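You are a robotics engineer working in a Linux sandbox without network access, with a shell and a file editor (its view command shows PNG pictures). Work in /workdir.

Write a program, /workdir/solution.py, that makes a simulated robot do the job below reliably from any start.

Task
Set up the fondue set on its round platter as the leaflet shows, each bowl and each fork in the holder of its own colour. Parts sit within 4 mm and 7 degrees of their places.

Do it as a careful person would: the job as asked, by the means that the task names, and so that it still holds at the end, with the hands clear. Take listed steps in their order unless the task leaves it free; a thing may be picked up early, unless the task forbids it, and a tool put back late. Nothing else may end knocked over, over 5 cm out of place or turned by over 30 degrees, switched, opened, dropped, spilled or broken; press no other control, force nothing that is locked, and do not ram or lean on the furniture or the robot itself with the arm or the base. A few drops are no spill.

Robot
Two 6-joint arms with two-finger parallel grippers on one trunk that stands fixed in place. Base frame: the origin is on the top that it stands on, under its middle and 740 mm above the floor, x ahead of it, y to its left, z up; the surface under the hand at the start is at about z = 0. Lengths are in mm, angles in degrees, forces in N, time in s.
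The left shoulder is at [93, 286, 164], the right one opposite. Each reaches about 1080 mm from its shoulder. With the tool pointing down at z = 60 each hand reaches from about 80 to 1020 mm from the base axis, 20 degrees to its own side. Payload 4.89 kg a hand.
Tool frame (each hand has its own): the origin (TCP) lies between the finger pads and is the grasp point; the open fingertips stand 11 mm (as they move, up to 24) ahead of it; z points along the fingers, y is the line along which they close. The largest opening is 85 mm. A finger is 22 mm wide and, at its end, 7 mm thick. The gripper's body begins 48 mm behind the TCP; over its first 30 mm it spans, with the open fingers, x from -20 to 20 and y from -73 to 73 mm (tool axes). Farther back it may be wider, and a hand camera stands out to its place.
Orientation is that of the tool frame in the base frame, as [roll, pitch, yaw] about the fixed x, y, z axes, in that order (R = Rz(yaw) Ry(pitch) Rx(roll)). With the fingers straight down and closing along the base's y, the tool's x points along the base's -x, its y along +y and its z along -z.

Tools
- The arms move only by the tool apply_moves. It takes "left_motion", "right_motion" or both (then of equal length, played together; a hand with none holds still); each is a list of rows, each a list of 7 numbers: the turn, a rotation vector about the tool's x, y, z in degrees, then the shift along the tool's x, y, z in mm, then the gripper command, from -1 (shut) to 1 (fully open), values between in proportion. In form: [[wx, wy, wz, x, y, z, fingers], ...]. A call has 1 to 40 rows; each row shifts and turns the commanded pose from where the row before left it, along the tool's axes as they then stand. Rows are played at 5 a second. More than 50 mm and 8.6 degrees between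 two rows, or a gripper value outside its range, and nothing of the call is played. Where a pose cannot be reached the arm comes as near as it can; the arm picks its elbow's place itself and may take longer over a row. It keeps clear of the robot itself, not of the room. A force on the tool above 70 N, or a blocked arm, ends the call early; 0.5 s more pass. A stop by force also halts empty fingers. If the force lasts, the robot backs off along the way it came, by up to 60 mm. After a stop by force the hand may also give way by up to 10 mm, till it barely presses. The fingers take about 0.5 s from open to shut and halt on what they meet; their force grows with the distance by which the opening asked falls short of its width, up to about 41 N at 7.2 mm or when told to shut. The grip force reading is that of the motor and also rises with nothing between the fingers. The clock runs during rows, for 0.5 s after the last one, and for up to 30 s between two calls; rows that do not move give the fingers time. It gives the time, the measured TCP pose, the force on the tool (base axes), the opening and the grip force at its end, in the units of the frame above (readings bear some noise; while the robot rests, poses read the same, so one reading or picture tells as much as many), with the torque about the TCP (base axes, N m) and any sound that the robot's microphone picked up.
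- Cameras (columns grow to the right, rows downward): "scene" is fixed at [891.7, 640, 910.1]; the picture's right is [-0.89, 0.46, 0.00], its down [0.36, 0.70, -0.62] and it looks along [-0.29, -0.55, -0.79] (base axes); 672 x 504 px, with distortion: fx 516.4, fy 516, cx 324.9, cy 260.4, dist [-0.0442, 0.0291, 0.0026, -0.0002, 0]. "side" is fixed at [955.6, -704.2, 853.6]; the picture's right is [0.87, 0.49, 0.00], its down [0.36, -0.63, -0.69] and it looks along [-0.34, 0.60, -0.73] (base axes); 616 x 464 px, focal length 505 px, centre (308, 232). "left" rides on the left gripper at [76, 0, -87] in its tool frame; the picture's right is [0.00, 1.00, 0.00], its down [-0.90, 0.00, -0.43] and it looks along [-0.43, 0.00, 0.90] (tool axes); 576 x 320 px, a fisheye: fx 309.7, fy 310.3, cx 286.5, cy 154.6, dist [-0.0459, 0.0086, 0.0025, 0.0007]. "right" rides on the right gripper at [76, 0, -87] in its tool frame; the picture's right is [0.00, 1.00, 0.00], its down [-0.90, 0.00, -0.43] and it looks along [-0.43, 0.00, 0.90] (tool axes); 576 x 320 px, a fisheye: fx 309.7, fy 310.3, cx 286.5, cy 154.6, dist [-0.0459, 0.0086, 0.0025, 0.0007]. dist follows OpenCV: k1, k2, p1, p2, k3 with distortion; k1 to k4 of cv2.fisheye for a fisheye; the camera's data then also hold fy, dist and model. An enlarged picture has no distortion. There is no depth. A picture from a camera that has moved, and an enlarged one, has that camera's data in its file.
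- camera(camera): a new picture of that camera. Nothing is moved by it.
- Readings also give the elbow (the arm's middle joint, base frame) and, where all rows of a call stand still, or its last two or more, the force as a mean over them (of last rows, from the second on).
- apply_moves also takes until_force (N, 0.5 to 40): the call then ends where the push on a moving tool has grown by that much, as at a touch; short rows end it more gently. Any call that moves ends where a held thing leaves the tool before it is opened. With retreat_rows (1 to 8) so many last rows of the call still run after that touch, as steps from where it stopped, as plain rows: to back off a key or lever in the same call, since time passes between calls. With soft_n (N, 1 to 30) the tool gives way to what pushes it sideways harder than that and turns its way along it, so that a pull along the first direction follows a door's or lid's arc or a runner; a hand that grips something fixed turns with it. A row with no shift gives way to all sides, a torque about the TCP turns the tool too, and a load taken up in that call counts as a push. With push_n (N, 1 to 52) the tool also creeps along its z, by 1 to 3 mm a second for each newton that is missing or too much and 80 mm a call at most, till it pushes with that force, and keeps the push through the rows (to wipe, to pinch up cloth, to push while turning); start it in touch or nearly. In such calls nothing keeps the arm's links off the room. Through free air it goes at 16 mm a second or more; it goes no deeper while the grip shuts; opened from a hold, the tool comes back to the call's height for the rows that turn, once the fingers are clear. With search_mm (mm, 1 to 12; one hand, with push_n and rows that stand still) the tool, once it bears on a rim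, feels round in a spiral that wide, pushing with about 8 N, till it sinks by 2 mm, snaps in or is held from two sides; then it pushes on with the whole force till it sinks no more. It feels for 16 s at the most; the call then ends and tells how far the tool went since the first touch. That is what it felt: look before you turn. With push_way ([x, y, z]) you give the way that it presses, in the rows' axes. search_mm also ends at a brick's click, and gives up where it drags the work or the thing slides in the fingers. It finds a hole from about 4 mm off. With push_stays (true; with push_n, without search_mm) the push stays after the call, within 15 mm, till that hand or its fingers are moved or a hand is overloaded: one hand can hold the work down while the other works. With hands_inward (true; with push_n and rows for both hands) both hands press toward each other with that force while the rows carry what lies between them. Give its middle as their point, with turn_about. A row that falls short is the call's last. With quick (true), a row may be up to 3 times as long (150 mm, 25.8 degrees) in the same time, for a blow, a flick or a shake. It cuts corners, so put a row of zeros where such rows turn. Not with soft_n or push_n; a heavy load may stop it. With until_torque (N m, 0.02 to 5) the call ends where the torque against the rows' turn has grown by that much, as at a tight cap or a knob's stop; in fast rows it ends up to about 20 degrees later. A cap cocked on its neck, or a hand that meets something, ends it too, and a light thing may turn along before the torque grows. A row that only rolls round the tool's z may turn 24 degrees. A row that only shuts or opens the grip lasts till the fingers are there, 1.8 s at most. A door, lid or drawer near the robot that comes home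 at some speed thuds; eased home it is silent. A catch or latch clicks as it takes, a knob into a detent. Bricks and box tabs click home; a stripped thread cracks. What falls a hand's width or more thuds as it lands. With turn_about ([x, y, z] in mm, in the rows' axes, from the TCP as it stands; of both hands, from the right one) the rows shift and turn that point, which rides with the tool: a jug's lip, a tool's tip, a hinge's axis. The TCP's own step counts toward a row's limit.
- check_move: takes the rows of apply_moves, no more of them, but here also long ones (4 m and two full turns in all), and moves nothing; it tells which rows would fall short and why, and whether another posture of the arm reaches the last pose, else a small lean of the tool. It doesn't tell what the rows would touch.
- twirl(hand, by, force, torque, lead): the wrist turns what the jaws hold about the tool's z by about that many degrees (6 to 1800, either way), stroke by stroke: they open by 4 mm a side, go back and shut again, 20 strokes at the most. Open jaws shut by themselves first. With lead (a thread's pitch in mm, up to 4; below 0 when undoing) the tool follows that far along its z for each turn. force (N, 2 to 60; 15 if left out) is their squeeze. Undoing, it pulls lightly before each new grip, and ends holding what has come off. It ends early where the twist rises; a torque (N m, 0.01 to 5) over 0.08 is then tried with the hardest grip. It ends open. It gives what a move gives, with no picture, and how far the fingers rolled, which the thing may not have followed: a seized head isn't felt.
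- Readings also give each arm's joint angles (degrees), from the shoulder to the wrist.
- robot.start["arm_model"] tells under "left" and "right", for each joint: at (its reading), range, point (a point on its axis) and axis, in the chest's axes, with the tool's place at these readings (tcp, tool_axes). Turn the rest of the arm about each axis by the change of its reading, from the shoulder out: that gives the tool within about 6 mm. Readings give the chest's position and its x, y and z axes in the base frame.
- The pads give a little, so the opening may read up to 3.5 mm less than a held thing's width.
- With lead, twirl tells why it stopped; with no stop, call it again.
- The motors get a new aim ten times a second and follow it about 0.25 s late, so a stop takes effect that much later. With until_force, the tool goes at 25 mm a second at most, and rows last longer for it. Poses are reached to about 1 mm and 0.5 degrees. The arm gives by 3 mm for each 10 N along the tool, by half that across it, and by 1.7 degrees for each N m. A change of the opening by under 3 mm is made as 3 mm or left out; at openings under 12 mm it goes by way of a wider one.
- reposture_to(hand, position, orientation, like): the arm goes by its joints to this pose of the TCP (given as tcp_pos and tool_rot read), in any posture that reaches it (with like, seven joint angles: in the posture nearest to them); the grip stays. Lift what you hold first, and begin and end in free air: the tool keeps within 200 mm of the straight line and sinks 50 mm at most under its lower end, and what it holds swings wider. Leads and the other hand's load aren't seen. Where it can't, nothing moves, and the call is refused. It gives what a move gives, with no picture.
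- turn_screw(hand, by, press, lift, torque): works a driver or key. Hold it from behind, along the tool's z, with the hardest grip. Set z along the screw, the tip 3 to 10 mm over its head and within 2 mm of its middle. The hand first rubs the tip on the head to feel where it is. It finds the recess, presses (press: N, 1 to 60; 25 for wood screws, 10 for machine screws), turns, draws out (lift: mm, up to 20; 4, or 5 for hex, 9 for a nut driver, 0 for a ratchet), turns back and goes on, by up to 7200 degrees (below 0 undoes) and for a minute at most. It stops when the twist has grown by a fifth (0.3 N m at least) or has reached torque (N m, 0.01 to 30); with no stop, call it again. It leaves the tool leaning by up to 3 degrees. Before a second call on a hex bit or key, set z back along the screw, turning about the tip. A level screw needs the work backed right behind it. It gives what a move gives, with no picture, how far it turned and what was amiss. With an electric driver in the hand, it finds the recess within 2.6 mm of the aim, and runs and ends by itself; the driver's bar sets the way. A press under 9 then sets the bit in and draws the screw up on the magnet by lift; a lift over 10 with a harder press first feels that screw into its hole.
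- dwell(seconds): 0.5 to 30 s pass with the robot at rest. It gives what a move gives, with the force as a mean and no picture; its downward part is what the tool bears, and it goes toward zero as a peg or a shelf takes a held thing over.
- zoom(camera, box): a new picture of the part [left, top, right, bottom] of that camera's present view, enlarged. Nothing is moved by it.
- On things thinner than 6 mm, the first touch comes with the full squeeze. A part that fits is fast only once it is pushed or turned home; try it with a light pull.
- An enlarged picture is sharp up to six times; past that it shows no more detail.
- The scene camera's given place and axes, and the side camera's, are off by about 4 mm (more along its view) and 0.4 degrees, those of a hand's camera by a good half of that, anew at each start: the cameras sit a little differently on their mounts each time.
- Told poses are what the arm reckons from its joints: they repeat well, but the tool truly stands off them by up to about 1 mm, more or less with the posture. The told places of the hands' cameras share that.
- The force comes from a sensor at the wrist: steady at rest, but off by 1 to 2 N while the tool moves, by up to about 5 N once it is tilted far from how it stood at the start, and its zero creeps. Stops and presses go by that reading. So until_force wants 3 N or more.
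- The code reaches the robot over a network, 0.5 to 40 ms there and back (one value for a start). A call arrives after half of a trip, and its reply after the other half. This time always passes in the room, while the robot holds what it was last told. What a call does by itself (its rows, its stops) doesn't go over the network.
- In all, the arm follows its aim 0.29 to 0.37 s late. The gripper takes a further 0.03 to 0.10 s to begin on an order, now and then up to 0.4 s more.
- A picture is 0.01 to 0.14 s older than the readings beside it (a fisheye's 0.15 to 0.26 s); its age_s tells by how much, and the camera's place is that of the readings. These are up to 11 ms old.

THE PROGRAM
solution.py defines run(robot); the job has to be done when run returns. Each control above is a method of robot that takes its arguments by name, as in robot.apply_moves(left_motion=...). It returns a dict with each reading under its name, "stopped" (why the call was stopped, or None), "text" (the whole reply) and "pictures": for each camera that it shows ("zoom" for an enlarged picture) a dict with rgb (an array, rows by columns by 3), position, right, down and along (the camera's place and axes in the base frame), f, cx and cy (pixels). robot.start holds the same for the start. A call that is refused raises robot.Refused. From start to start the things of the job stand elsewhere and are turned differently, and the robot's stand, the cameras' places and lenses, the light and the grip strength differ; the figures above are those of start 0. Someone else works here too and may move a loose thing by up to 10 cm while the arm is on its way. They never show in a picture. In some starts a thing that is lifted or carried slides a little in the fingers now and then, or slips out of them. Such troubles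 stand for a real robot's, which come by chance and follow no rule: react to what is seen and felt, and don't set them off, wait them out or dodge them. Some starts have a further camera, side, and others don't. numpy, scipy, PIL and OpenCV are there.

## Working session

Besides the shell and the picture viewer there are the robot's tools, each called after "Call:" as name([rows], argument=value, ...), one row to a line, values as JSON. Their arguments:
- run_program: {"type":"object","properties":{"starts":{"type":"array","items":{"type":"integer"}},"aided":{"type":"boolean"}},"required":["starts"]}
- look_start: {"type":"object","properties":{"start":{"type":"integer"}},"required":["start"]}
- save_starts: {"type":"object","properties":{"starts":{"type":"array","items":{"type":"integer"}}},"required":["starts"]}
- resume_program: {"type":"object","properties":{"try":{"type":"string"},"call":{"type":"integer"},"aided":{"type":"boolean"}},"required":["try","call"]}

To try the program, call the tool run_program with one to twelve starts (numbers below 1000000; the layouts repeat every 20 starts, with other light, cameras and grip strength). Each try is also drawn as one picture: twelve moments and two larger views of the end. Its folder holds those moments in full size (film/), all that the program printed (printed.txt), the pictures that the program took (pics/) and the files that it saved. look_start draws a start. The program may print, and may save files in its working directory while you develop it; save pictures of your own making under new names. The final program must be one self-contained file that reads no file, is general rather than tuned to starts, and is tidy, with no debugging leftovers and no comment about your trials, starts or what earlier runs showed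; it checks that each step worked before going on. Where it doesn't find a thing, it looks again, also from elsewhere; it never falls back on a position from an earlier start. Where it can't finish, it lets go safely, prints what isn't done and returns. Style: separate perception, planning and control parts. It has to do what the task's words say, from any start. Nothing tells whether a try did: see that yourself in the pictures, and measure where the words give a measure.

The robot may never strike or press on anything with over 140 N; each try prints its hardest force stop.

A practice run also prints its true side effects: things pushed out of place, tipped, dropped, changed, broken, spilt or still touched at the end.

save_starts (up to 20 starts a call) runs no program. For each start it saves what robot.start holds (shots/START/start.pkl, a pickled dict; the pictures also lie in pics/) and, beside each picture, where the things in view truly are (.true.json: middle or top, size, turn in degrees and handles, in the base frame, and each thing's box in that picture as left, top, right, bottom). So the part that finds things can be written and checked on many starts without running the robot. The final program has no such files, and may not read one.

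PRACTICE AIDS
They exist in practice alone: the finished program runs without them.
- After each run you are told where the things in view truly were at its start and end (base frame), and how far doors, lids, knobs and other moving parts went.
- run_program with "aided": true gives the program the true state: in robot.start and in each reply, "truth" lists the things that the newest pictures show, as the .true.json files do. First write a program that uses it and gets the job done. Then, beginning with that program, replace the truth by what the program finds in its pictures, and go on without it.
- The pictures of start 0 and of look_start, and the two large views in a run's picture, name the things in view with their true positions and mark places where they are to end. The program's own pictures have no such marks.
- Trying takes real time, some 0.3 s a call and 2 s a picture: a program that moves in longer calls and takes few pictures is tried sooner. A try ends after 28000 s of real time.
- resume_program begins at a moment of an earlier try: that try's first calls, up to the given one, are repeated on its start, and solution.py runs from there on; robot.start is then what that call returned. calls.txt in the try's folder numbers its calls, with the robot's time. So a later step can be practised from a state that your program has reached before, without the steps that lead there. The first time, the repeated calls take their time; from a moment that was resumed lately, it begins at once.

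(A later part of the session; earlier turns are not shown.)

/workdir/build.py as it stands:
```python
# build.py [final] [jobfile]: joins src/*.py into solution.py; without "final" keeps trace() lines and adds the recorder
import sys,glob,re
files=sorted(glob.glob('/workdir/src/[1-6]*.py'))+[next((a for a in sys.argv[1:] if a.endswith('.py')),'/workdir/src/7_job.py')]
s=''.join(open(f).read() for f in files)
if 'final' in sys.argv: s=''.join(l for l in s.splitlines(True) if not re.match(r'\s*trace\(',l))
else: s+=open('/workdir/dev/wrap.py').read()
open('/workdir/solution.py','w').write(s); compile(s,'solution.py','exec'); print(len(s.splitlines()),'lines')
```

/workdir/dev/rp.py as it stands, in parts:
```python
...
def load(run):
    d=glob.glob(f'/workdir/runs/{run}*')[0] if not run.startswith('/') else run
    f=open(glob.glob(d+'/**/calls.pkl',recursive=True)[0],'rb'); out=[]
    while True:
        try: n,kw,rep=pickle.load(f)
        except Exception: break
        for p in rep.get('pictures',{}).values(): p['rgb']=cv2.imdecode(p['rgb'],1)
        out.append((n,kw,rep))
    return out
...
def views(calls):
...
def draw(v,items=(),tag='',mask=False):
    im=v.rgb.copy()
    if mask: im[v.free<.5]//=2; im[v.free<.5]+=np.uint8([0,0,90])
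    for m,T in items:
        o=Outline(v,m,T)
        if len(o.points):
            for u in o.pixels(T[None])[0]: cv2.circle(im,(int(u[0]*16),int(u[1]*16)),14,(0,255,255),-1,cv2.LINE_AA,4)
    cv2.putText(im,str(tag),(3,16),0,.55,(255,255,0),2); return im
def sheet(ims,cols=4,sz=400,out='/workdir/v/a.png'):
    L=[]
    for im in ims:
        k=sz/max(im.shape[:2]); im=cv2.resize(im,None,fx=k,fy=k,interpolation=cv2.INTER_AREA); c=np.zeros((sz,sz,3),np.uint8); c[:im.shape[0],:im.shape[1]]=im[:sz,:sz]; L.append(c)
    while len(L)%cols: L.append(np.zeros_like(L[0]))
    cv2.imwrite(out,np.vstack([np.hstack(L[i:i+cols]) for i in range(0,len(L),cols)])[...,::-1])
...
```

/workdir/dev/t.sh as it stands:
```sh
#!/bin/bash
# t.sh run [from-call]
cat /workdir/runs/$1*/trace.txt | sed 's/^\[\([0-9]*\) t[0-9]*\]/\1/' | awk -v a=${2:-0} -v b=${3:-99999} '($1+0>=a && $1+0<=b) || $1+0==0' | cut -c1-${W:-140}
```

```bash
cd /workdir; ls runs | tail -30; cat dev/truth.py
```

```text
008_start12
008_start3
008_start6
008_start9
009_start12
009_start3
009_start9
010_start0
011_start0
012_start0
013_start0
013_start3
014_start0
014_start11
014_start12
014_start3
014_start7
014_start9
015_start7
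016_start7
017_start7
018_start7
019_start7
020_start7
021_start0
021_start11
021_start12
021_start3
021_start7
021_start9
# truth.py run [from] [to] : prints every change of the true state in an aided recording
import sys; exec(open('/workdir/dev/rp.py').read())
C=load(sys.argv[1]); a=int(sys.argv[2]) if len(sys.argv)>2 else 0; b=int(sys.argv[3]) if len(sys.argv)>3 else 9999
last=set()
for i,(n,kw,r) in enumerate(C):
    T=r.get('truth') or []
    if isinstance(T,dict): T=T.get('things',[])
    now={(t['name'].split()[-1],tuple(int(x) for x in t['centre']),int(t['tilt'])) for t in T}
    new=[t for t in sorted(now) if not any(t[0]==u[0] and norm(np.subtract(t[1],u[1]))<1.5 and abs(t[2]-u[2])<2 for u in last)]
    if new and a<=i<=b: print(i,'; '.join(f'{t[0]} {t[1]} t{t[2]}' for t in new))
    last|=now
```

```bash
cd /workdir && cp -r src dev/src_v3 && python3 build.py && df -h /workdir | tail -1 && du -sh runs && free -m | head -2
```

```text
1791 lines
/dev/vda        252G  3.8G   78G   5% /
1.9G	runs
               total        used        free      shared  buff/cache   available
Mem:            3984         359        3437          13         414        3625
```

Call:
run_program(starts=[1,2,4,5,11,12], aided=true)

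```text
start 1: the program ran to its end; ended at 1488 s after 744 calls; force stops 0; side effects: none; picture: runs/022_start1/film.png
truly, at the start (base frame, mm): fondue platter middle [530.0, 5.0, 41.0], turned 90.0 degrees; burner cup middle [423.0, -208.0, 29.0], turned 90.0 degrees; fuel gel tin middle [510.0, -205.0, 23.0], turned 90.0 degrees; burner crown middle [675.0, -410.0, 20.0], turned 90.0 degrees; trivet leg middle [680.0, 292.0, 59.0], turned 90.0 degrees; trivet leg middle [680.0, 338.0, 59.0], turned 90.0 degrees; trivet leg middle [680.0, 384.0, 59.0], turned 90.0 degrees; trivet ring middle [633.0, -255.0, 17.0], turned 90.0 degrees; fondue pan middle [475.0, -365.0, 48.0], turned 135.0 degrees; splash guard middle [465.0, 355.0, 25.0], turned 90.0 degrees; sauce bowl middle [507.0, 214.0, 30.0], turned 90.0 degrees; fondue fork middle [629.0, 442.0, 119.0], turned 90.0 degrees; sauce bowl middle [596.0, 383.0, 30.0], turned -7.0 degrees; fondue fork middle [553.0, 442.0, 119.0], turned 90.0 degrees; sauce bowl middle [680.0, 214.0, 30.0], turned 90.0 degrees; fondue fork middle [705.0, 442.0, 119.0], turned 90.0 degrees
truly, at the end (base frame, mm): fondue platter middle [530.0, 5.0, 41.0], turned 90.0 degrees; burner cup middle [530.0, 6.0, 39.0], turned 96.0 degrees; fuel gel tin middle [531.0, 6.0, 37.0], turned 109.0 degrees; burner crown middle [530.0, 7.0, 58.0], turned 140.0 degrees; trivet leg middle [462.0, 5.0, 69.0], turned 106.0 degrees; trivet leg middle [564.0, -54.0, 69.0], turned -11.0 degrees; trivet leg middle [564.0, 64.0, 69.0], turned -96.0 degrees; trivet ring middle [529.0, 5.0, 109.0], turned 90.0 degrees; fondue pan middle [529.0, 2.0, 144.0], turned -91.0 degrees; splash guard middle [530.0, 1.0,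 186.0], turned 56.0 degrees; sauce bowl middle [412.0, 6.0, 40.0], turned 89.0 degrees; fondue fork middle [420.0, -74.0, 129.0], turned 35.0 degrees; sauce bowl middle [494.0, -108.0, 40.0], turned 2.0 degrees; fondue fork middle [568.0, -124.0, 129.0], turned 45.0 degrees; sauce bowl middle [626.0, -64.0, 40.0], turned 99.0 degrees; fondue fork middle [657.0, -10.0, 28.0], turned 55.0 degrees
leg: the left hand fell short by 380 mm (stopped in row 6 (left hand): the held thing left the tool; the commanded pose is now the measured one)
purple bowl: the left hand fell short by 150 mm (stopped in row 4 (left hand): the held thing left the tool; the commanded pose is now the measured one)
green fork: it does not sit in its place
green fork: it is not where it was seen
green fork: it is not where it was seen
green fork: it is not where it was seen
green fork: it is not where it was seen
green fork: it is not where it was seen
Not done: green fork, purple fork, blue fork
calls 744 sim 1488.3 cpu 349

start 2: the program ran to its end; ended at 930 s after 467 calls; force stops 0; side effects: none; picture: runs/022_start2/film.png
truly, at the start (base frame, mm): fondue platter middle [530.0, 5.0, 41.0], turned 90.0 degrees; burner cup middle [426.0, -217.0, 29.0], turned 91.0 degrees; fuel gel tin middle [513.0, -212.0, 23.0], turned 91.0 degrees; burner crown middle [695.0, -376.0, 20.0], turned -96.0 degrees; trivet leg middle [680.0, 292.0, 59.0], turned 90.0 degrees; trivet leg middle [680.0, 338.0, 59.0], turned 90.0 degrees; trivet leg middle [680.0, 384.0, 59.0], turned 90.0 degrees; trivet ring middle [637.0, -259.0, 17.0], turned 91.0 degrees; fondue pan middle [482.0, -373.0, 48.0], turned 136.0 degrees; splash guard middle [465.0, 355.0, 25.0], turned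 90.0 degrees; sauce bowl middle [507.0, 214.0, 30.0], turned 90.0 degrees; fondue fork middle [629.0, 442.0, 119.0], turned 90.0 degrees; sauce bowl middle [593.0, 370.0, 30.0], turned -157.0 degrees; fondue fork middle [553.0, 442.0, 119.0], turned 90.0 degrees; sauce bowl middle [680.0, 214.0, 30.0], turned 90.0 degrees; fondue fork middle [705.0, 442.0, 119.0], turned 90.0 degrees
truly, at the end (base frame, mm): fondue platter middle [530.0, 5.0, 41.0], turned 90.0 degrees; burner cup middle [529.0, 6.0, 39.0], turned 106.0 degrees; fuel gel tin middle [528.0, 6.0, 37.0], turned 109.0 degrees; burner crown middle [529.0, 6.0, 58.0], turned -26.0 degrees; trivet leg middle [462.0, 5.0, 69.0], turned 105.0 degrees; trivet leg middle [564.0, -54.0, 69.0], turned -15.0 degrees; trivet leg middle [564.0, 64.0, 69.0], turned 15.0 degrees; trivet ring middle [528.0, 6.0, 109.0], turned 90.0 degrees; fondue pan middle [529.0, 6.0, 144.0], turned -91.0 degrees; splash guard middle [530.0, 5.0, 186.0], turned 58.0 degrees; sauce bowl middle [412.0, 4.0, 40.0], turned 150.0 degrees; fondue fork middle [420.0, -74.0, 129.0], turned 36.0 degrees; sauce bowl middle [494.0, -108.0, 40.0], turned -129.0 degrees; fondue fork middle [571.0, -125.0, 129.0], turned 44.0 degrees; sauce bowl middle [626.0, -65.0, 40.0], turned 100.0 degrees; fondue fork middle [658.0, 12.0, 130.0], turned 60.0 degrees
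The fondue set is complete.
calls 467 sim 930.2 cpu 146

start 4: the program ran to its end; ended at 911 s after 467 calls; force stops 0; side effects: none; picture: runs/022_start4/film.png
truly, at the start (base frame, mm): fondue platter middle [530.0, 5.0, 41.0], turned 90.0 degrees; burner cup middle [423.0, -208.0, 29.0], turned 90.0 degrees; fuel gel tin middle [510.0, -205.0, 23.0], turned 90.0 degrees; burner crown middle [713.0, -415.0, 20.0], turned -41.0 degrees; trivet leg middle [680.0, 292.0, 59.0], turned 90.0 degrees; trivet leg middle [680.0, 338.0, 59.0], turned 90.0 degrees; trivet leg middle [680.0, 384.0, 59.0], turned 90.0 degrees; trivet ring middle [633.0, -255.0, 17.0], turned 90.0 degrees; fondue pan middle [475.0, -365.0, 48.0], turned 135.0 degrees; splash guard middle [439.0, 365.0, 25.0], turned -86.0 degrees; sauce bowl middle [507.0, 214.0, 30.0], turned 90.0 degrees; fondue fork middle [629.0, 442.0, 119.0], turned 90.0 degrees; sauce bowl middle [560.0, 316.0, 30.0], turned -84.0 degrees; fondue fork middle [553.0, 442.0, 119.0], turned 90.0 degrees; sauce bowl middle [680.0, 214.0, 30.0], turned 90.0 degrees; fondue fork middle [705.0, 442.0, 119.0], turned 90.0 degrees
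truly, at the end (base frame, mm): fondue platter middle [530.0, 5.0, 41.0], turned 90.0 degrees; burner cup middle [531.0, 6.0, 39.0], turned 120.0 degrees; fuel gel tin middle [531.0, 6.0, 37.0], turned 107.0 degrees; burner crown middle [530.0, 6.0, 58.0], turned 45.0 degrees; trivet leg middle [462.0, 5.0, 69.0], turned 105.0 degrees; trivet leg middle [564.0, -54.0, 69.0], turned -15.0 degrees; trivet leg middle [564.0, 64.0, 69.0], turned -75.0 degrees; trivet ring middle [528.0, 5.0, 109.0], turned 90.0 degrees; fondue pan middle [529.0, 8.0, 144.0], turned -88.0 degrees; splash guard middle [529.0, 7.0, 186.0], turned -117.0 degrees; sauce bowl middle [413.0, 5.0, 40.0], turned 90.0 degrees; fondue fork middle [428.0, -79.0, 129.0], turned 34.0 degrees; sauce bowl middle [494.0, -108.0, 40.0], turned -147.0 degrees; fondue fork middle [561.0, -116.0, 129.0], turned 50.0 degrees; sauce bowl middle [626.0, -64.0, 40.0], turned 99.0 degrees; fondue fork middle [660.0, 11.0, 130.0], turned 60.0 degrees
The fondue set is complete.
calls 467 sim 911.2 cpu 144

start 5: the program ran to its end; ended at 2174 s after 1050 calls; force stops 0; side effects: fo fork yellow on the floor; picture: runs/022_start5/film.png
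truly, at the start (base frame, mm): fondue platter middle [539.0, 5.0, 41.0], turned 89.0 degrees; burner cup middle [423.0, -208.0, 29.0], turned 90.0 degrees; fuel gel tin middle [510.0, -205.0, 23.0], turned 90.0 degrees; burner crown middle [724.0, -419.0, 17.0], turned -45.0 degrees; trivet leg middle [680.0, 292.0, 59.0], turned 90.0 degrees; trivet leg middle [680.0, 338.0, 59.0], turned 90.0 degrees; trivet leg middle [680.0, 384.0, 59.0], turned 90.0 degrees; trivet ring middle [633.0, -255.0, 17.0], turned 90.0 degrees; fondue pan middle [475.0, -365.0, 48.0], turned 135.0 degrees; splash guard middle [465.0, 355.0, 25.0], turned 90.0 degrees; sauce bowl middle [507.0, 214.0, 30.0], turned 90.0 degrees; fondue fork middle [629.0, 442.0, 119.0], turned 90.0 degrees; sauce bowl middle [629.0, 302.0, 30.0], turned 87.0 degrees; fondue fork middle [553.0, 442.0, 119.0], turned 90.0 degrees; sauce bowl middle [680.0, 214.0, 30.0], turned 90.0 degrees; fondue fork middle [705.0, 442.0, 119.0], turned 90.0 degrees
truly, at the end (base frame, mm): fondue platter middle [539.0, 5.0, 41.0], turned 89.0 degrees; burner cup middle [538.0, 5.0, 39.0], turned 60.0 degrees; fuel gel tin middle [538.0, 4.0, 37.0], turned 107.0 degrees; burner crown middle [538.0, 5.0, 58.0], turned 19.0 degrees; trivet leg middle [471.0, 6.0, 69.0], turned 105.0 degrees; trivet leg middle [572.0, -54.0, 69.0], turned -16.0 degrees; trivet leg middle [574.0, 63.0, 69.0], turned -75.0 degrees; trivet ring middle [537.0, 5.0, 109.0], turned 89.0 degrees; fondue pan middle [538.0, 7.0, 144.0], turned -91.0 degrees; splash guard middle [539.0, 6.0, 186.0], turned 57.0 degrees; sauce bowl middle [420.0, 6.0, 40.0], turned 91.0 degrees; fondue fork middle [629.0, 442.0, 119.0], turned 90.0 degrees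; sauce bowl middle [502.0, -107.0, 40.0], turned -7.0 degrees; fondue fork middle [609.0, 975.0, -734.0], turned 180.0 degrees; sauce bowl middle [634.0, -66.0, 40.0], turned 113.0 degrees; fondue fork middle [705.0, 442.0, 119.0], turned 90.0 degrees
yellow fork: it does not go into its holder
yellow fork: it was not found
yellow fork: it was not found
yellow fork: it was not found
yellow fork: it is not where it was seen
yellow fork: it was not found
Not done: yellow fork, red fork, green fork, purple fork, blue fork
calls 1050 sim 2173.6 cpu 480

start 11: the program ran to its end; ended at 1124 s after 572 calls; force stops 0; side effects: none; picture: runs/022_start11/film.png
truly, at the start (base frame, mm): fondue platter middle [530.0, 5.0, 41.0], turned 90.0 degrees; burner cup middle [423.0, -208.0, 29.0], turned 90.0 degrees; fuel gel tin middle [510.0, -205.0, 23.0], turned 90.0 degrees; burner crown middle [727.0, -457.0, 15.0], turned -89.0 degrees; trivet leg middle [680.0, 292.0, 59.0], turned 90.0 degrees; trivet leg middle [680.0, 338.0, 59.0], turned 90.0 degrees; trivet leg middle [680.0, 384.0, 59.0], turned 90.0 degrees; trivet ring middle [633.0, -255.0, 17.0], turned 90.0 degrees; fondue pan middle [535.0, -448.0, 48.0], turned 82.0 degrees; splash guard middle [465.0, 355.0, 25.0], turned 90.0 degrees; sauce bowl middle [507.0, 214.0, 30.0], turned 90.0 degrees; fondue fork middle [629.0, 442.0, 119.0], turned 90.0 degrees; sauce bowl middle [612.0, 354.0, 30.0], turned 58.0 degrees; fondue fork middle [553.0, 442.0, 119.0], turned 90.0 degrees; sauce bowl middle [680.0, 214.0, 30.0], turned 90.0 degrees; fondue fork middle [705.0, 442.0, 119.0], turned 90.0 degrees
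truly, at the end (base frame, mm): fondue platter middle [531.0, 5.0, 41.0], turned 90.0 degrees; burner cup middle [531.0, 6.0, 39.0], turned 128.0 degrees; fuel gel tin middle [530.0, 6.0, 37.0], turned 112.0 degrees; burner crown middle [530.0, 6.0, 58.0], turned 24.0 degrees; trivet leg middle [462.0, 5.0, 69.0], turned 105.0 degrees; trivet leg middle [565.0, -54.0, 69.0], turned -74.0 degrees; trivet leg middle [565.0, 64.0, 69.0], turned -74.0 degrees; trivet ring middle [529.0, 4.0, 109.0], turned 90.0 degrees; fondue pan middle [532.0, 6.0, 144.0], turned 94.0 degrees; splash guard middle [532.0, 6.0, 186.0], turned 60.0 degrees; sauce bowl middle [412.0, 4.0, 40.0], turned 90.0 degrees; fondue fork middle [421.0, -69.0, 129.0], turned 38.0 degrees; sauce bowl middle [493.0, -108.0, 40.0], turned -20.0 degrees; fondue fork middle [566.0, -121.0, 129.0], turned 49.0 degrees; sauce bowl middle [626.0, -65.0, 40.0], turned 100.0 degrees; fondue fork middle [666.0, 7.0, 129.0], turned 62.0 degrees
The fondue set is complete.
calls 572 sim 1123.6 cpu 190

start 12: the program ran to its end; ended at 959 s after 491 calls; force stops 0; side effects: none; picture: runs/022_start12/film.png
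truly, at the start (base frame, mm): fondue platter middle [530.0, 5.0, 41.0], turned 90.0 degrees; burner cup middle [421.0, -210.0, 29.0], turned 90.0 degrees; fuel gel tin middle [508.0, -207.0, 23.0], turned 90.0 degrees; burner crown middle [706.0, -450.0, 18.0], turned 31.0 degrees; trivet leg middle [680.0, 292.0, 59.0], turned 90.0 degrees; trivet leg middle [680.0, 338.0, 59.0], turned 90.0 degrees; trivet leg middle [680.0, 384.0, 59.0], turned 90.0 degrees; trivet ring middle [654.0, -233.0, 17.0], turned 91.0 degrees; fondue pan middle [508.0, -448.0, 48.0], turned -157.0 degrees; splash guard middle [465.0, 355.0, 25.0], turned 90.0 degrees; sauce bowl middle [507.0, 214.0, 30.0], turned 90.0 degrees; fondue fork middle [629.0, 442.0, 119.0], turned 90.0 degrees; sauce bowl middle [597.0, 334.0, 30.0], turned 126.0 degrees; fondue fork middle [553.0, 442.0, 119.0], turned 90.0 degrees; sauce bowl middle [680.0, 214.0, 30.0], turned 90.0 degrees; fondue fork middle [705.0, 442.0, 119.0], turned 90.0 degrees
truly, at the end (base frame, mm): fondue platter middle [530.0, 5.0, 41.0], turned 90.0 degrees; burner cup middle [530.0, 6.0, 39.0], turned 120.0 degrees; fuel gel tin middle [531.0, 7.0, 37.0], turned 108.0 degrees; burner crown middle [529.0, 7.0, 58.0], turned 151.0 degrees; trivet leg middle [462.0, 5.0, 69.0], turned 105.0 degrees; trivet leg middle [564.0, -54.0, 69.0], turned -15.0 degrees; trivet leg middle [564.0, 64.0, 69.0], turned -75.0 degrees; trivet ring middle [528.0, 5.0, 109.0], turned 90.0 degrees; fondue pan middle [529.0, 6.0, 144.0], turned -88.0 degrees; splash guard middle [530.0, 6.0, 186.0], turned 58.0 degrees; sauce bowl middle [412.0, 6.0, 40.0], turned 90.0 degrees; fondue fork middle [420.0, -73.0, 129.0], turned 37.0 degrees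; sauce bowl middle [495.0, -108.0, 40.0], turned 64.0 degrees; fondue fork middle [570.0, -125.0, 129.0], turned 48.0 degrees; sauce bowl middle [626.0, -64.0, 40.0], turned 100.0 degrees; fondue fork middle [659.0, 11.0, 130.0], turned 60.0 degrees
The fondue set is complete.
calls 491 sim 958.8 cpu 148
```

```bash
cd /workdir; for s in 2 4 11 12; do echo == $s; python3 dev/truth.py 022_start$s 380 9999 | grep -o 'fork ([^)]*) t[0-9]*' | awk -F'[(,)]' '$4<135 && $3<200' | tr '\n' ';'; echo; W=170 dev/t.sh 022_start$s/ | grep -E 'MISHAP|verify' | tail -5; done 2>&1 | cut -c1-400
```

```text
== 2
fork (656, 7, 130) t1;fork (658, 12, 130) t3;
cat: '/workdir/runs/022_start2/*/trace.txt': No such file or directory
== 4
fork (656, 5, 134) t0;fork (656, 4, 130) t0;fork (659, 10, 130) t3;
cat: '/workdir/runs/022_start4/*/trace.txt': No such file or directory
== 11
fork (570, -116, 130) t0;fork (567, -120, 130) t3;fork (565, -121, 129) t5;fork (429, -71, 130) t0;fork (426, -74, 130) t3;fork (422, -74, 129) t5;fork (421, -69, 129) t6;fork (657, 4, 134) t0;fork (657, 4, 130) t1;fork (660, 9, 130) t3;fork (662, 11, 129) t5;fork (666, 7, 129) t6;
cat: '/workdir/runs/022_start11/*/trace.txt': No such file or directory
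== 12
fork (429, -70, 134) t0;fork (430, -70, 130) t0;fork (426, -74, 130) t3;fork (423, -74, 129) t4;fork (420, -73, 129) t6;fork (657, 5, 134) t1;fork (657, 5, 130) t1;fork (658, 11, 130) t3;
cat: '/workdir/runs/022_start12/*/trace.txt': No such file or directory
```

```bash
cd /workdir && W=150 dev/t.sh 022_start5 380 620 | grep -v spot | grep -v 'there?' | head -120
```

```text
382     gap False [ 0.4 -0.6 -9.7]
385   held [ 0.1  0.2 -0.1] [0.  0.1 0. ] 0.44 [0.9 0.2 5. ] [ 0. -3.  0.] 0.48
385   platter (540.0 4.0 -0.2 h-0.8 t0.0) [43.7 38.7]
388     gap False [  0.4  -0.6 -10. ]
391   held [6.8 0.  0.8] [ 0.1 -0.2  0. ] 0.47 [7.1 0.1 0.3] [ 0.1 -0.3  0. ] 0.47
391   platter (540.3 4.0 0.1 h-0.7 t0.0) [40.1 38. ]
394     gap False [ 0.5 -0.3 -9. ]
397   held [6.9 0.4 0.8] [ 0.1  0.1 -0. ] 0.46 [7.3 0.4 0.1] [ 0.1 -0.  -0. ] 0.46
397   platter (540.1 4.0 -0.3 h-0.7 t0.0) [41.9 38.5]
400     gap False [  1.1  -1.  -10.6]
403   held [-0.   0.1 -0.1] [ 0.2  0.2 -0. ] 0.41 [ 0.2  0.1 -0.5] [ 0.2  0.1 -0. ] 0.41
403   platter (540.1 4.2 0.2 h-0.8 t0.0) [41.9 38.9]
405     gap True [ 1.1 -1.  16. ]
408   held [6.9 0.2 0.7] [ 0.1 -0.  -0. ] 0.43 [ 7.6  0.3 -0.4] [ 0.1 -0.2 -0. ] 0.44
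408   platter (540.1 3.9 -0.1 h-0.7 t0.0) [39.8 37.3]
411     gap False [ 1.1  0.1 -9.9]
414   held [ 0.2  0.8 -0. ] [-0.2 -0.1 -0. ] 0.47 [ 0.7  0.8 -0.4] [-0.3 -0.4  0. ] 0.47
414   platter (540.3 3.9 -0.2 h-0.8 t0.0) [41.7 38.1]
417     gap False [ 0.3 -0.7 -9.7]
420   held [7.1 0.5 0.8] [ 0.  -0.1 -0. ] 0.45 [7.6 0.5 0.2] [ 0.1 -0.3 -0. ] 0.45
420   platter (540.2 3.9 -0.3 h-0.8 t0.0) [41.1 39.4]
423     gap False [-0.2 -0.  -8.8]
426   held [0.3 0.9 0.1] [-0.2  0.5 -0. ] 0.45 [0.2 0.8 2.1] [-0.3 -0.2 -0. ] 0.46
426   platter (540.3 4.1 -0.2 h-0.7 t0.0) [40.8 38.5]
429     gap False [ 0.9 -0.3 -9.8]
432   held [ 0.1  0.2 -0.1] [-0. -0.  0.] 0.43 [1.3 0.2 4.2] [-0.  -3.1  0. ] 0.47
432   platter (540.3 3.7 0.1 h-0.8 t0.0) [44.2 39. ]
435     gap False [ 1.1 -1.4 -8.1]
438   held [ 0.1 -0.  -0.1] [0.2 0.2 0. ] 0.49 [ 0.5 -0.  -0.8] [0.2 0.1 0. ] 0.49
438   platter (540.3 4.0 0.0 h-0.7 t0.0) [40.1 36.2]
441     gap False [ 1.9 -1.4 -9.5]
444   held [7.5 1.  0.8] [ 0.1  0.1 -0. ] 0.45 [ 7.9  1.  -0.1] [ 0.1  0.2 -0. ] 0.45
444   platter (540.3 4.1 0.0 h-0.8 t0.0) [42.4 36.5]
447     gap False [ 0.9 -1.8 -9.9]
448 MISHAP yellow fork it does not go into its holder
453   held [7.7 0.3 1. ] [ 0.1 -0.1 -0. ] 0.36 [ 8.8  0.3 -1.2] [ 0.1 -0.1 -0. ] 0.37
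456     gap False [ 0.7 -0.4 -8.4]
459   held [0.6 2.2 0.1] [-0.1 -0.1 -0. ] 0.47 [0.6 2.2 0.2] [-0.2 -0.1 -0. ] 0.48
462     gap False [-0.4 -0.8 -9.4]
465   held [6.  3.3 0.6] [0.1 0.1 0. ] 0.44 [ 6.5  3.3 -0.4] [0.2 0.1 0. ] 0.45
468     gap False [-1.4  0.1 -9.4]
471   held [0.8 1.3 0.4] [-0.2 -0.7 -0. ] 0.4 [1.9 1.2 3.8] [-0.2 -3.3 -0. ] 0.42
474     gap False [ 0.2  1.2 -8.5]
477   held [-0.   0.9 -0.1] [0.  0.1 0. ] 0.37 [0.8 0.7 4. ] [-0.2 -2.6 -0. ] 0.41
480     gap False [ 1.1  0.6 -9.2]
483   held [10.6  2.9  1.8] [-0.  -0.2 -0. ] 0.38 [11.7  2.9 -0. ] [-0.  -0.5 -0. ] 0.39
486     gap False [ 1.5 -2.  -6.4]
489   held [3.4 5.2 0.5] [ 0.1  0.2 -0. ] 0.57 [ 3.1  5.2 -4.1] [ 0.1  2.4 -0. ] 0.58
492     gap False [ -1.   -1.6 -10.9]
495   held [10.   3.5  1.6] [-0.  -0.1  0. ] 0.44 [10.7  3.5  0.6] [-0.  -0.3  0. ] 0.44
498     gap False [ 0.4 -2.9 -9.7]
501   held [ 0.3  1.9 -0.1] [0.2 0.1 0. ] 0.39 [ 0.7  1.9 -0.7] [ 0.1 -0.  -0. ] 0.39
504     gap False [  0.9  -1.9 -10.5]
507   held [0.1 0.8 0. ] [-0.1 -0.1 -0. ] 0.36 [ 0.2  0.8 -0.1] [-0.1 -0.1 -0. ] 0.36
510     gap False [-0.2 -1.7 -9.7]
513   held [ 0.1  1.2 -0. ] [-0. -0. -0.] 0.36 [-0.   1.2  0.2] [-0.  0. -0.] 0.36
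516     gap False [  1.2   1.9 -10.5]
519   held [ 0.1  0.  -0.1] [0.2 0.1 0. ] 0.35 [ 0.3  0.1 -0.3] [0.3 0.  0. ] 0.35
522     gap False [-1.5 -1.6 -9. ]
525   held [11.7  0.6  1.8] [-0.2 -0.1 -0. ] 0.38 [12.2  0.6  1.1] [-0.2 -0.2 -0. ] 0.38
528     gap False [-0.2  1.7 -9.7]
531   held [10.5  3.6  1.7] [ 0.2 -0.   0. ] 0.46 [10.   3.9  2.6] [0.5 0.1 0. ] 0.46
534     gap False [-0.1  2.3 -5.9]
537   held [0.6 2.5 0. ] [-0.   0.1 -0. ] 0.42 [ 1.2  2.5 -0.9] [-0.  -0.1 -0. ] 0.41
540     gap False [ 0.5 -1.9 -8.8]
543   held [ 0.2  1.2 -0. ] [-0.1 -0.1 -0. ] 0.4 [ 1.1  1.2 -1.3] [-0.2 -0.4 -0. ] 0.4
546     gap False [ 0.5 -2.5 -8.1]
579 stock (538.0 4.2 0.0 h-0.8 t0.0) 0.3
609 stock (538.8 4.4 0.0 h-1.2 t0.0) 0.3
```

```bash
cd /workdir && sed -i 's#cat /workdir/runs/$1\*/trace.txt#cat /workdir/runs/$1/trace.txt#' dev/t.sh && sed -i "s#d=glob.glob(f'/workdir/runs/{run}\*')\[0\]#d=f'/workdir/runs/{run}'#" dev/rp.py && W=150 dev/t.sh 022_start5 295 382 | grep -v spot | head -40; python3 dev/truth.py 022_start5 300 560 | cut -c1-200 | head -30
```

```text
295 inspect pan (473.7 -365.5 12.0 h44.9 t0.0) [53.8 61.2] 0.82
295 grip pan (422.6 -416.5 74.5 h-45.1 t0.0) -4.67
297 at grip False [ 0.  -0.2 -0.2]
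298   confirm (0.9 0.1 -0.3 h-0.2 t0.1) 0.59 0.64
300 lifted 4.1
300 seat (612.6 3.2 171.4 h89.4 t0.0) 0.19
303   held [ 0.3 -1.2  0.4] [-0.1 -0.6 -0.8] 0.57 [ 0.  -1.   0.2] [-0.6 -1.2 -0.9] 0.58
303   platter (537.3 4.3 -0.1 h-0.8 t0.0) [34.  40.4]
303   holder [ 0.8 -0.3] 0.28
305     gap True [0.4 0.1 0.3]
310   platter (537.9 4.5 -0.3 h-0.8 t0.0) [36.  38.2]
310   holder [0.4 0.6] 0.29
310   verify (1.0 -1.5 -0.1 h-1.0 t0.0) 0.6 (0.6 -1.5 0.1 h-1.0 t0.4) 0.63 0.96
312 grip guard (456.4 317.7 47.5 h-15.0 t0.0) 0.0
316 inspect guard (467.8 355.2 12.0 h0.0 t0.0) [31.  41.5] 0.99
316 grip guard (457.7 317.8 48.0 h-15.0 t0.0) -5.0
318 at grip False [-0.4  0.7  0.4]
319   confirm (-0.6 -0.7 0.5 h0.0 t0.4) 0.43 0.97
321 lifted 2.7
321 seat (509.9 -21.9 208.3 h-45.7 t0.0) 0.0
324   held [-1.  -1.  -0.7] [-0.4 -0.1  0.7] 0.46 [-1.4 -1.  -0.8] [-0.3 -0.2  0.2] 0.46
324   platter (540.5 4.0 0.3 h-0.8 t0.0) [44.9 47.2]
324   holder [-0.9  1.5] 0.0
326     gap True [ 0.3 -0.5 -0.1]
331   platter (540.6 4.1 0.5 h-0.8 t0.0) [39.1 39.5]
331   holder [0.2 1.4] 0.24
331   verify (1.3 0.2 0.1 h0.0 t0.0) 0.54 (1.3 0.2 0.1 h0.0 t0.1) 0.54 0.98
331 grip yellow fork (562.0 441.9 203.3 h0.0 t0.0) 0.0
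335 inspect yellow fork (544.8 442.3 10.8 h-0.0 t5.0) [49.4 53.6] 0.97
335 grip yellow fork (561.9 441.9 206.7 h-0.0 t5.0) -5.0
337 at grip False [0.3 0.6 0.1]
338   confirm (-0.7 0.1 0.7 h0.0 t0.4) 0.43 0.94
340 lifted 12.2
340 seat (577.6 -116.1 218.9 h-42.6 t0.1) 0.0
343   held [-0.  -0.2  0.3] [0.  0.7 0. ] 0.34 [ 2.4 -0.3  9.8] [-0.  -7.7 -0. ] 0.39
343   platter (540.1 4.1 0.3 h-0.7 t0.0) [41.3 40.1]
346     gap False [ -0.1   0.1 -10.2]
349   held [2.  3.  0.2] [0.1 0.2 0. ] 0.43 [2.1 3.1 0. ] [ 0.1  0.2 -0. ] 0.43
349   platter (540.1 4.1 -0.1 h-0.7 t0.0) [42.3 39.1]
352     gap False [ 0.2 -0.4 -8.9]
300 pan (472, -368, 66) t1
301 pan (544, 5, 169) t1
304 pan (538, 6, 151) t1
305 pan (538, 7, 144) t0
320 guard (467, 355, 25) t0
321 guard (467, 354, 45) t0
322 guard (536, 6, 211) t0
325 guard (539, 6, 196) t1
326 guard (539, 6, 186) t0
340 fork (559, 442, 201) t5
341 fork (576, -114, 208) t0
344 fork (572, -110, 206) t8
345 fork (571, -110, 145) t9
346 fork (571, -110, 132) t8
347 fork (571, -110, 220) t9
350 fork (570, -110, 205) t8
356 fork (572, -113, 205) t8
357 fork (572, -113, 144) t8
358 fork (572, -112, 131) t8
359 fork (572, -113, 219) t8
362 fork (574, -108, 205) t8
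363 fork (574, -108, 145) t8
364 fork (574, -108, 131) t8
365 fork (573, -109, 219) t8
370 fork (570, -111, 131) t8
374 fork (574, -112, 205) t8
375 fork (575, -112, 145) t8
376 fork (575, -111, 132) t8
377 fork (575, -112, 220) t8
380 fork (571, -107, 205) t8
```

```bash
cd /workdir && cat > /tmp/t2.py <<'E'
exec(open('dev/rp.py').read())
C=load('022_start5'); V=views(C)
ks=[338,342,343,348,349,360]
sheet([draw(V[k],tag=k) for k in ks],3,520)
print([ (k,V[k].size) for k in ks])
E
python3 /tmp/t2.py
```

```text
[(338, array([576, 576])), (342, array([576, 576])), (343, array([576, 576])), (348, array([576, 576])), (349, array([576, 576])), (360, array([576, 576]))]
```

View /workdir/v/a.png

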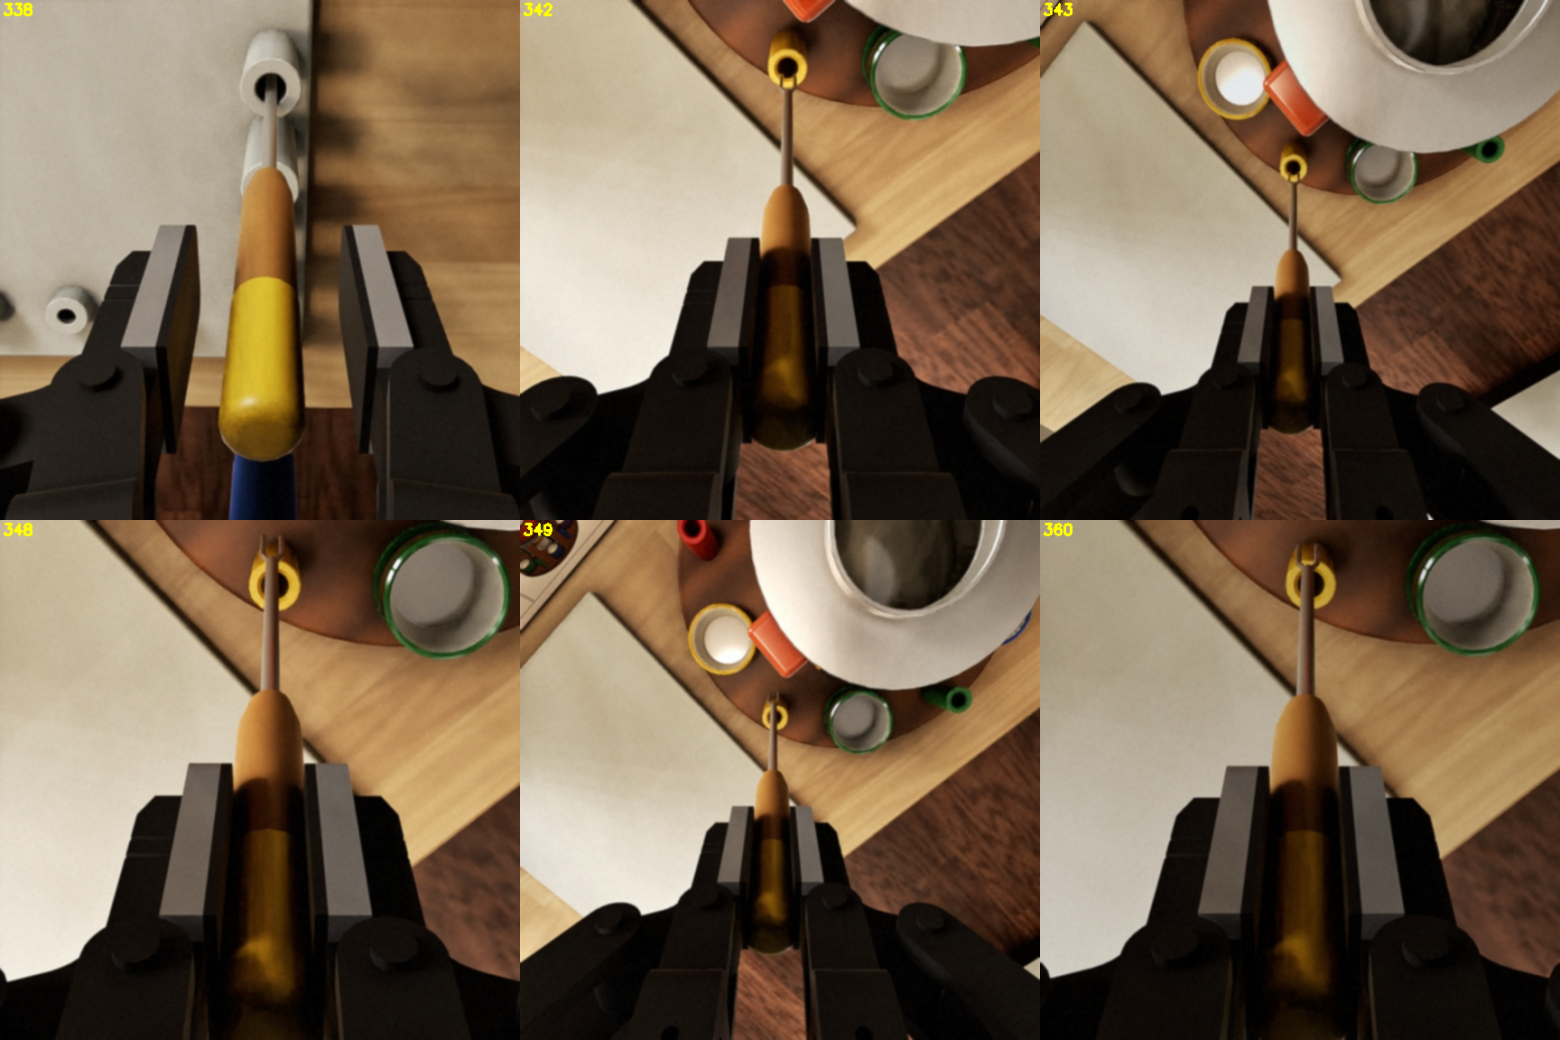

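```bash
cd /workdir && W=150 dev/t.sh 022_start1 | grep -E 'held|MISHAP|gap|lifted|lean' | cut -c1-125 | head -120
```

```text
63 lifted 54.0
66   held [-1.   0.  -0.1] [ 0.1 -0.   0. ] 0.55 [-1.1  0.  -0. ] [ 0.1 -0.1  0. ] 0.55
68     gap True [ 0.1  0.3 -0.1]
82 lifted 45.4
85   held [-0.7  0.   0.4] [ 0.  -0.2  0. ] 0.59 [-0.9  0.1  0.8] [ 0.1 -0.8  0. ] 0.6
87     gap False [-0.5 -0.1  0.3]
101 lifted 58.0
104   held [ 0.4 -0.   0.3] [ 0.   0.3 -0. ] 0.48 [ 0.6 -0.  -0.1] [ 0.   0.9 -0. ] 0.48
106     gap True [0.6 0.7 4.5]
123 lifted 14.0
126   held [-0.4  0.1 -0.3] [ 0.1 -0.2 -0. ] 0.49 [-0.6  0.1 -0.1] [ 0.1 -0.  -0. ] 0.49
128     gap True [ 0.3 -0.2 -0.1]
142 lifted 14.0
143 MISHAP leg the left hand fell short by 380 mm (stopped in row 6 (left hand): the held thing left the tool; the commanded 
185 lifted 14.0
188   held [-0.4 -0.  -0.2] [-0.1 -0.2 -0. ] 0.51 [-0.9 -0.   0.4] [-0.2  0.1  0. ] 0.51
190     gap True [ 0.4 -0.4  0.8]
204 lifted 14.0
207   held [-0.7  0.1 -0.6] [-0.1 -0.7  0. ] 0.48 [-0.4  0.1 -1.2] [-0.1 -0.7  0. ] 0.48
209     gap True [-0.3 -0.5  0.7]
225 lifted 14.8
228   held [-0.1 -0.1  0.6] [ 0.2 -0.   0.8] 0.36 [-0.  -0.2  0.6] [0.1 0.4 1. ] 0.36
230     gap True [ 0.6 -0.  -0.4]
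246 lifted 55.4
249   held [-0.   0.1  0.1] [-0.   0.1 -0. ] 0.5 [-0.   0.1  0.1] [-0.   0.2 -0. ] 0.5
251     gap True [ 0.  -0.2  1.1]
265 lifted 54.0
268   held [-0.1 -0.1 -0.2] [-0.2 -0.2  0. ] 0.52 [-0.1 -0.1 -0.2] [-0.3 -0.2  0. ] 0.52
270     gap True [-0.2 -0.4 -0. ]
284 lifted 54.0
287   held [0.3 0.1 0.2] [-0.  -0.1 -0. ] 0.53 [0.3 0.1 0.3] [-0.  -0.1 -0. ] 0.53
289     gap True [0.1 0.1 0.7]
303 lifted 55.4
306   held [ 0.1  0.  -0.1] [-0.1 -0.1  0. ] 0.56 [ 0.1  0.  -0.1] [-0.2 -0.2 -0. ] 0.56
308     gap True [0.3 0.1 0.6]
322 lifted 54.0
323 MISHAP purple bowl the left hand fell short by 150 mm (stopped in row 4 (left hand): the held thing left the tool; the co
365 lifted 54.7
368   held [-0.3 -0.1  0.2] [-0.3  0.1  0. ] 0.5 [-0.3 -0.   0.3] [-0.7  0.1  0. ] 0.51
370     gap True [-0.1  0.3  0.5]
386 lifted 4.0
389   held [ 0.3 -1.   0.2] [-0.2 -0.3 -0.7] 0.53 [ 3.1 -0.6  0.5] [-1.  -0.7  1.6] 0.56
391     gap True [ 0.  -0.7  1.2]
407 lifted 3.2
410   held [-1.4 -0.8 -0.4] [-0.3 -0.3  1. ] 0.48 [-1.9 -0.8 -0.6] [-0.2 -0.4  0.3] 0.48
412     gap True [-0.6 -0.1  3.9]
415   held [0.2 0.8 0.4] [ 0.5  0.6 -0.2] 0.31 [-0.5 -0.  -0.9] [0.3 2.9 0.1] 0.47
417     gap True [ 0.4 -0.4  3.9]
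420   held [-0.   0.2 -1. ] [ 0.3  1.3 -0. ] 0.42 [-0.2  0.  -0.6] [0.2 2.2 0. ] 0.48
422     gap True [ 0.2 -0.4  1.5]
436 lifted 12.2
439   held [0.1 0.1 0.1] [-0.   0.3  0. ] 0.35 [1.1 0.1 4.9] [-0.1 -3.6 -0. ] 0.35
442     gap True [ 0.9 -0.9 -2.3]
442     lean (570.1 -116.2 29.6 h-21.7 t0.2) -1.0
457 lifted 12.2
461   held [ 0.3 -0.1  0.1] [-0.1  0.  -0. ] 0.32 [-1.1 -0.2  0.4] [ -0.  -11.8  -0. ] 0.24
464     gap True [ 0.3 -0.5 -1.5]
464     lean (430.7 -70.4 30.5 h-53.9 t0.3) -1.0
479 lifted 12.2
482   held [-2.  -0.  -0.9] [-0.2 -2.5 -0. ] 0.38 [-1.3  0.2  0.6] [-0.2 -6.3 -0. ] 0.38
484     gap True [ 0.3  0.1 59.4]
487   held [-2.8 -1.4 -0.4] [-0.1 -2.   0. ] 0.4 [-3.5 -1.5 -0. ] [-0.2 -2.5  0. ] 0.4
490     gap True [-0.7  0.1 -1. ]
490     lean (655.3 4.4 30.8 h-150.0 t0.3) 1.0
496 MISHAP green fork it does not sit in its place
533 MISHAP green fork it is not where it was seen
570 MISHAP green fork it is not where it was seen
637 MISHAP green fork it is not where it was seen
674 MISHAP green fork it is not where it was seen
711 MISHAP green fork it is not where it was seen
```

```bash
cd /workdir && python3 dev/truth.py 022_start1 135 190 | cut -c1-160; echo; python3 dev/truth.py 022_start1 470 500 | cut -c1-160;  W=190 dev/t.sh 022_start1 470 575 | grep -v 'there?'; cat > /tmp/t2.py <<'E'
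exec(open('dev/rp.py').read())
C=load('022_start1'); V=views(C)
ks=[k for k in V if 480<=k<=535 and not 500<k<529][:12]
sheet([draw(V[k],tag=k) for k in ks],4,400)
E
python3 /tmp/t2.py
```

```text
143 bowl (680, 212, 30) t0; leg (679, 339, 59) t2
185 leg (681, 337, 83) t1
186 leg (566, -54, 96) t0
189 leg (565, -53, 84) t0
190 leg (564, -54, 69) t0

479 fork (712, 442, 201) t5
480 fork (655, 5, 210) t1
483 fork (652, 9, 194) t3
484 fork (652, 8, 189) t3
485 fork (652, 9, 208) t3
488 fork (647, 10, 194) t6
489 fork (646, 10, 134) t6
490 fork (646, 10, 129) t6
491 fork (648, 5, 130) t9
492 fork (657, -10, 28) t102
470   platter (531.1 4.1 0.2 h-0.1 t0.0) [35.3 37.2]
470   verify (-0.6 1.9 0.0 h0.0 t6.0) 0.43 (-0.7 2.1 -0.5 h0.0 t6.1) 0.43 0.98
470 grip green fork (715.3 441.4 201.0 h-0.0 t0.0) 0.0
474 inspect green fork (698.3 441.2 10.5 h-0.0 t4.8) [49.5 39. ] 0.97
474 grip green fork (714.6 440.7 206.5 h-0.0 t4.8) -4.99
476 at grip False [ 0.5 -0.3  0.2]
477   confirm (-0.5 -0.1 0.2 h-0.0 t0.1) 0.44 0.92
479 lifted 12.2
479 seat (656.7 4.2 218.6 h-30.0 t0.0) 0.0
482   held [-2.  -0.  -0.9] [-0.2 -2.5 -0. ] 0.38 [-1.3  0.2  0.6] [-0.2 -6.3 -0. ] 0.38
482   platter (531.2 4.2 -0.3 h-0.1 t0.0) [46.5 41.4]
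484     gap True [ 0.3  0.1 59.4]
487   held [-2.8 -1.4 -0.4] [-0.1 -2.   0. ] 0.4 [-3.5 -1.5 -0. ] [-0.2 -2.5  0. ] 0.4
487   platter (531.3 4.2 -0.2 h-0.1 t0.0) [46.8 38.8]
490     gap True [-0.7  0.1 -1. ]
490     lean (655.3 4.4 30.8 h-150.0 t0.3) 1.0
496   platter (531.2 4.2 -0.7 h-0.0 t0.0) [41.9 56.7]
496   verify (1.6 1.5 -0.0 h0.2 t6.2) 0.24 (7.4 0.1 -1.5 h-0.2 t6.4) 0.18 0.0
496 MISHAP green fork it does not sit in its place
527 stock (531.4 3.7 -0.7 h-0.1 t0.0) 0.33
527   spot green fork (250.0 566.8 8.7 h0.0 t0.0) 0.27 0.69
527   spot purple fork (678.9 441.6 5.1 h0.0 t0.0) 0.44 0.99
527   spot blue fork (601.3 441.5 6.2 h0.0 t0.0) 0.45 0.99
529 grip green fork (250.0 566.8 205.2 h45.0 t0.0) 0.01
533 inspect green fork (243.3 544.9 8.0 h0.1 t5.2) [1.3 5.3] 0.0
533 MISHAP green fork it is not where it was seen
564 stock (531.4 3.8 -0.7 h-0.1 t0.0) 0.34
564   spot green fork (232.8 595.9 13.1 h-0.0 t0.0) 0.26 0.51
564   spot purple fork (677.6 440.8 6.9 h0.0 t0.0) 0.49 0.98
564   spot blue fork (602.2 441.2 10.2 h-0.0 t0.0) 0.48 0.99
566 grip green fork (232.8 595.9 209.7 h45.0 t0.0) 0.0
570 inspect green fork (252.4 575.4 13.4 h-0.1 t5.8) [1.7 3.2] 0.0
570 MISHAP green fork it is not where it was seen
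```

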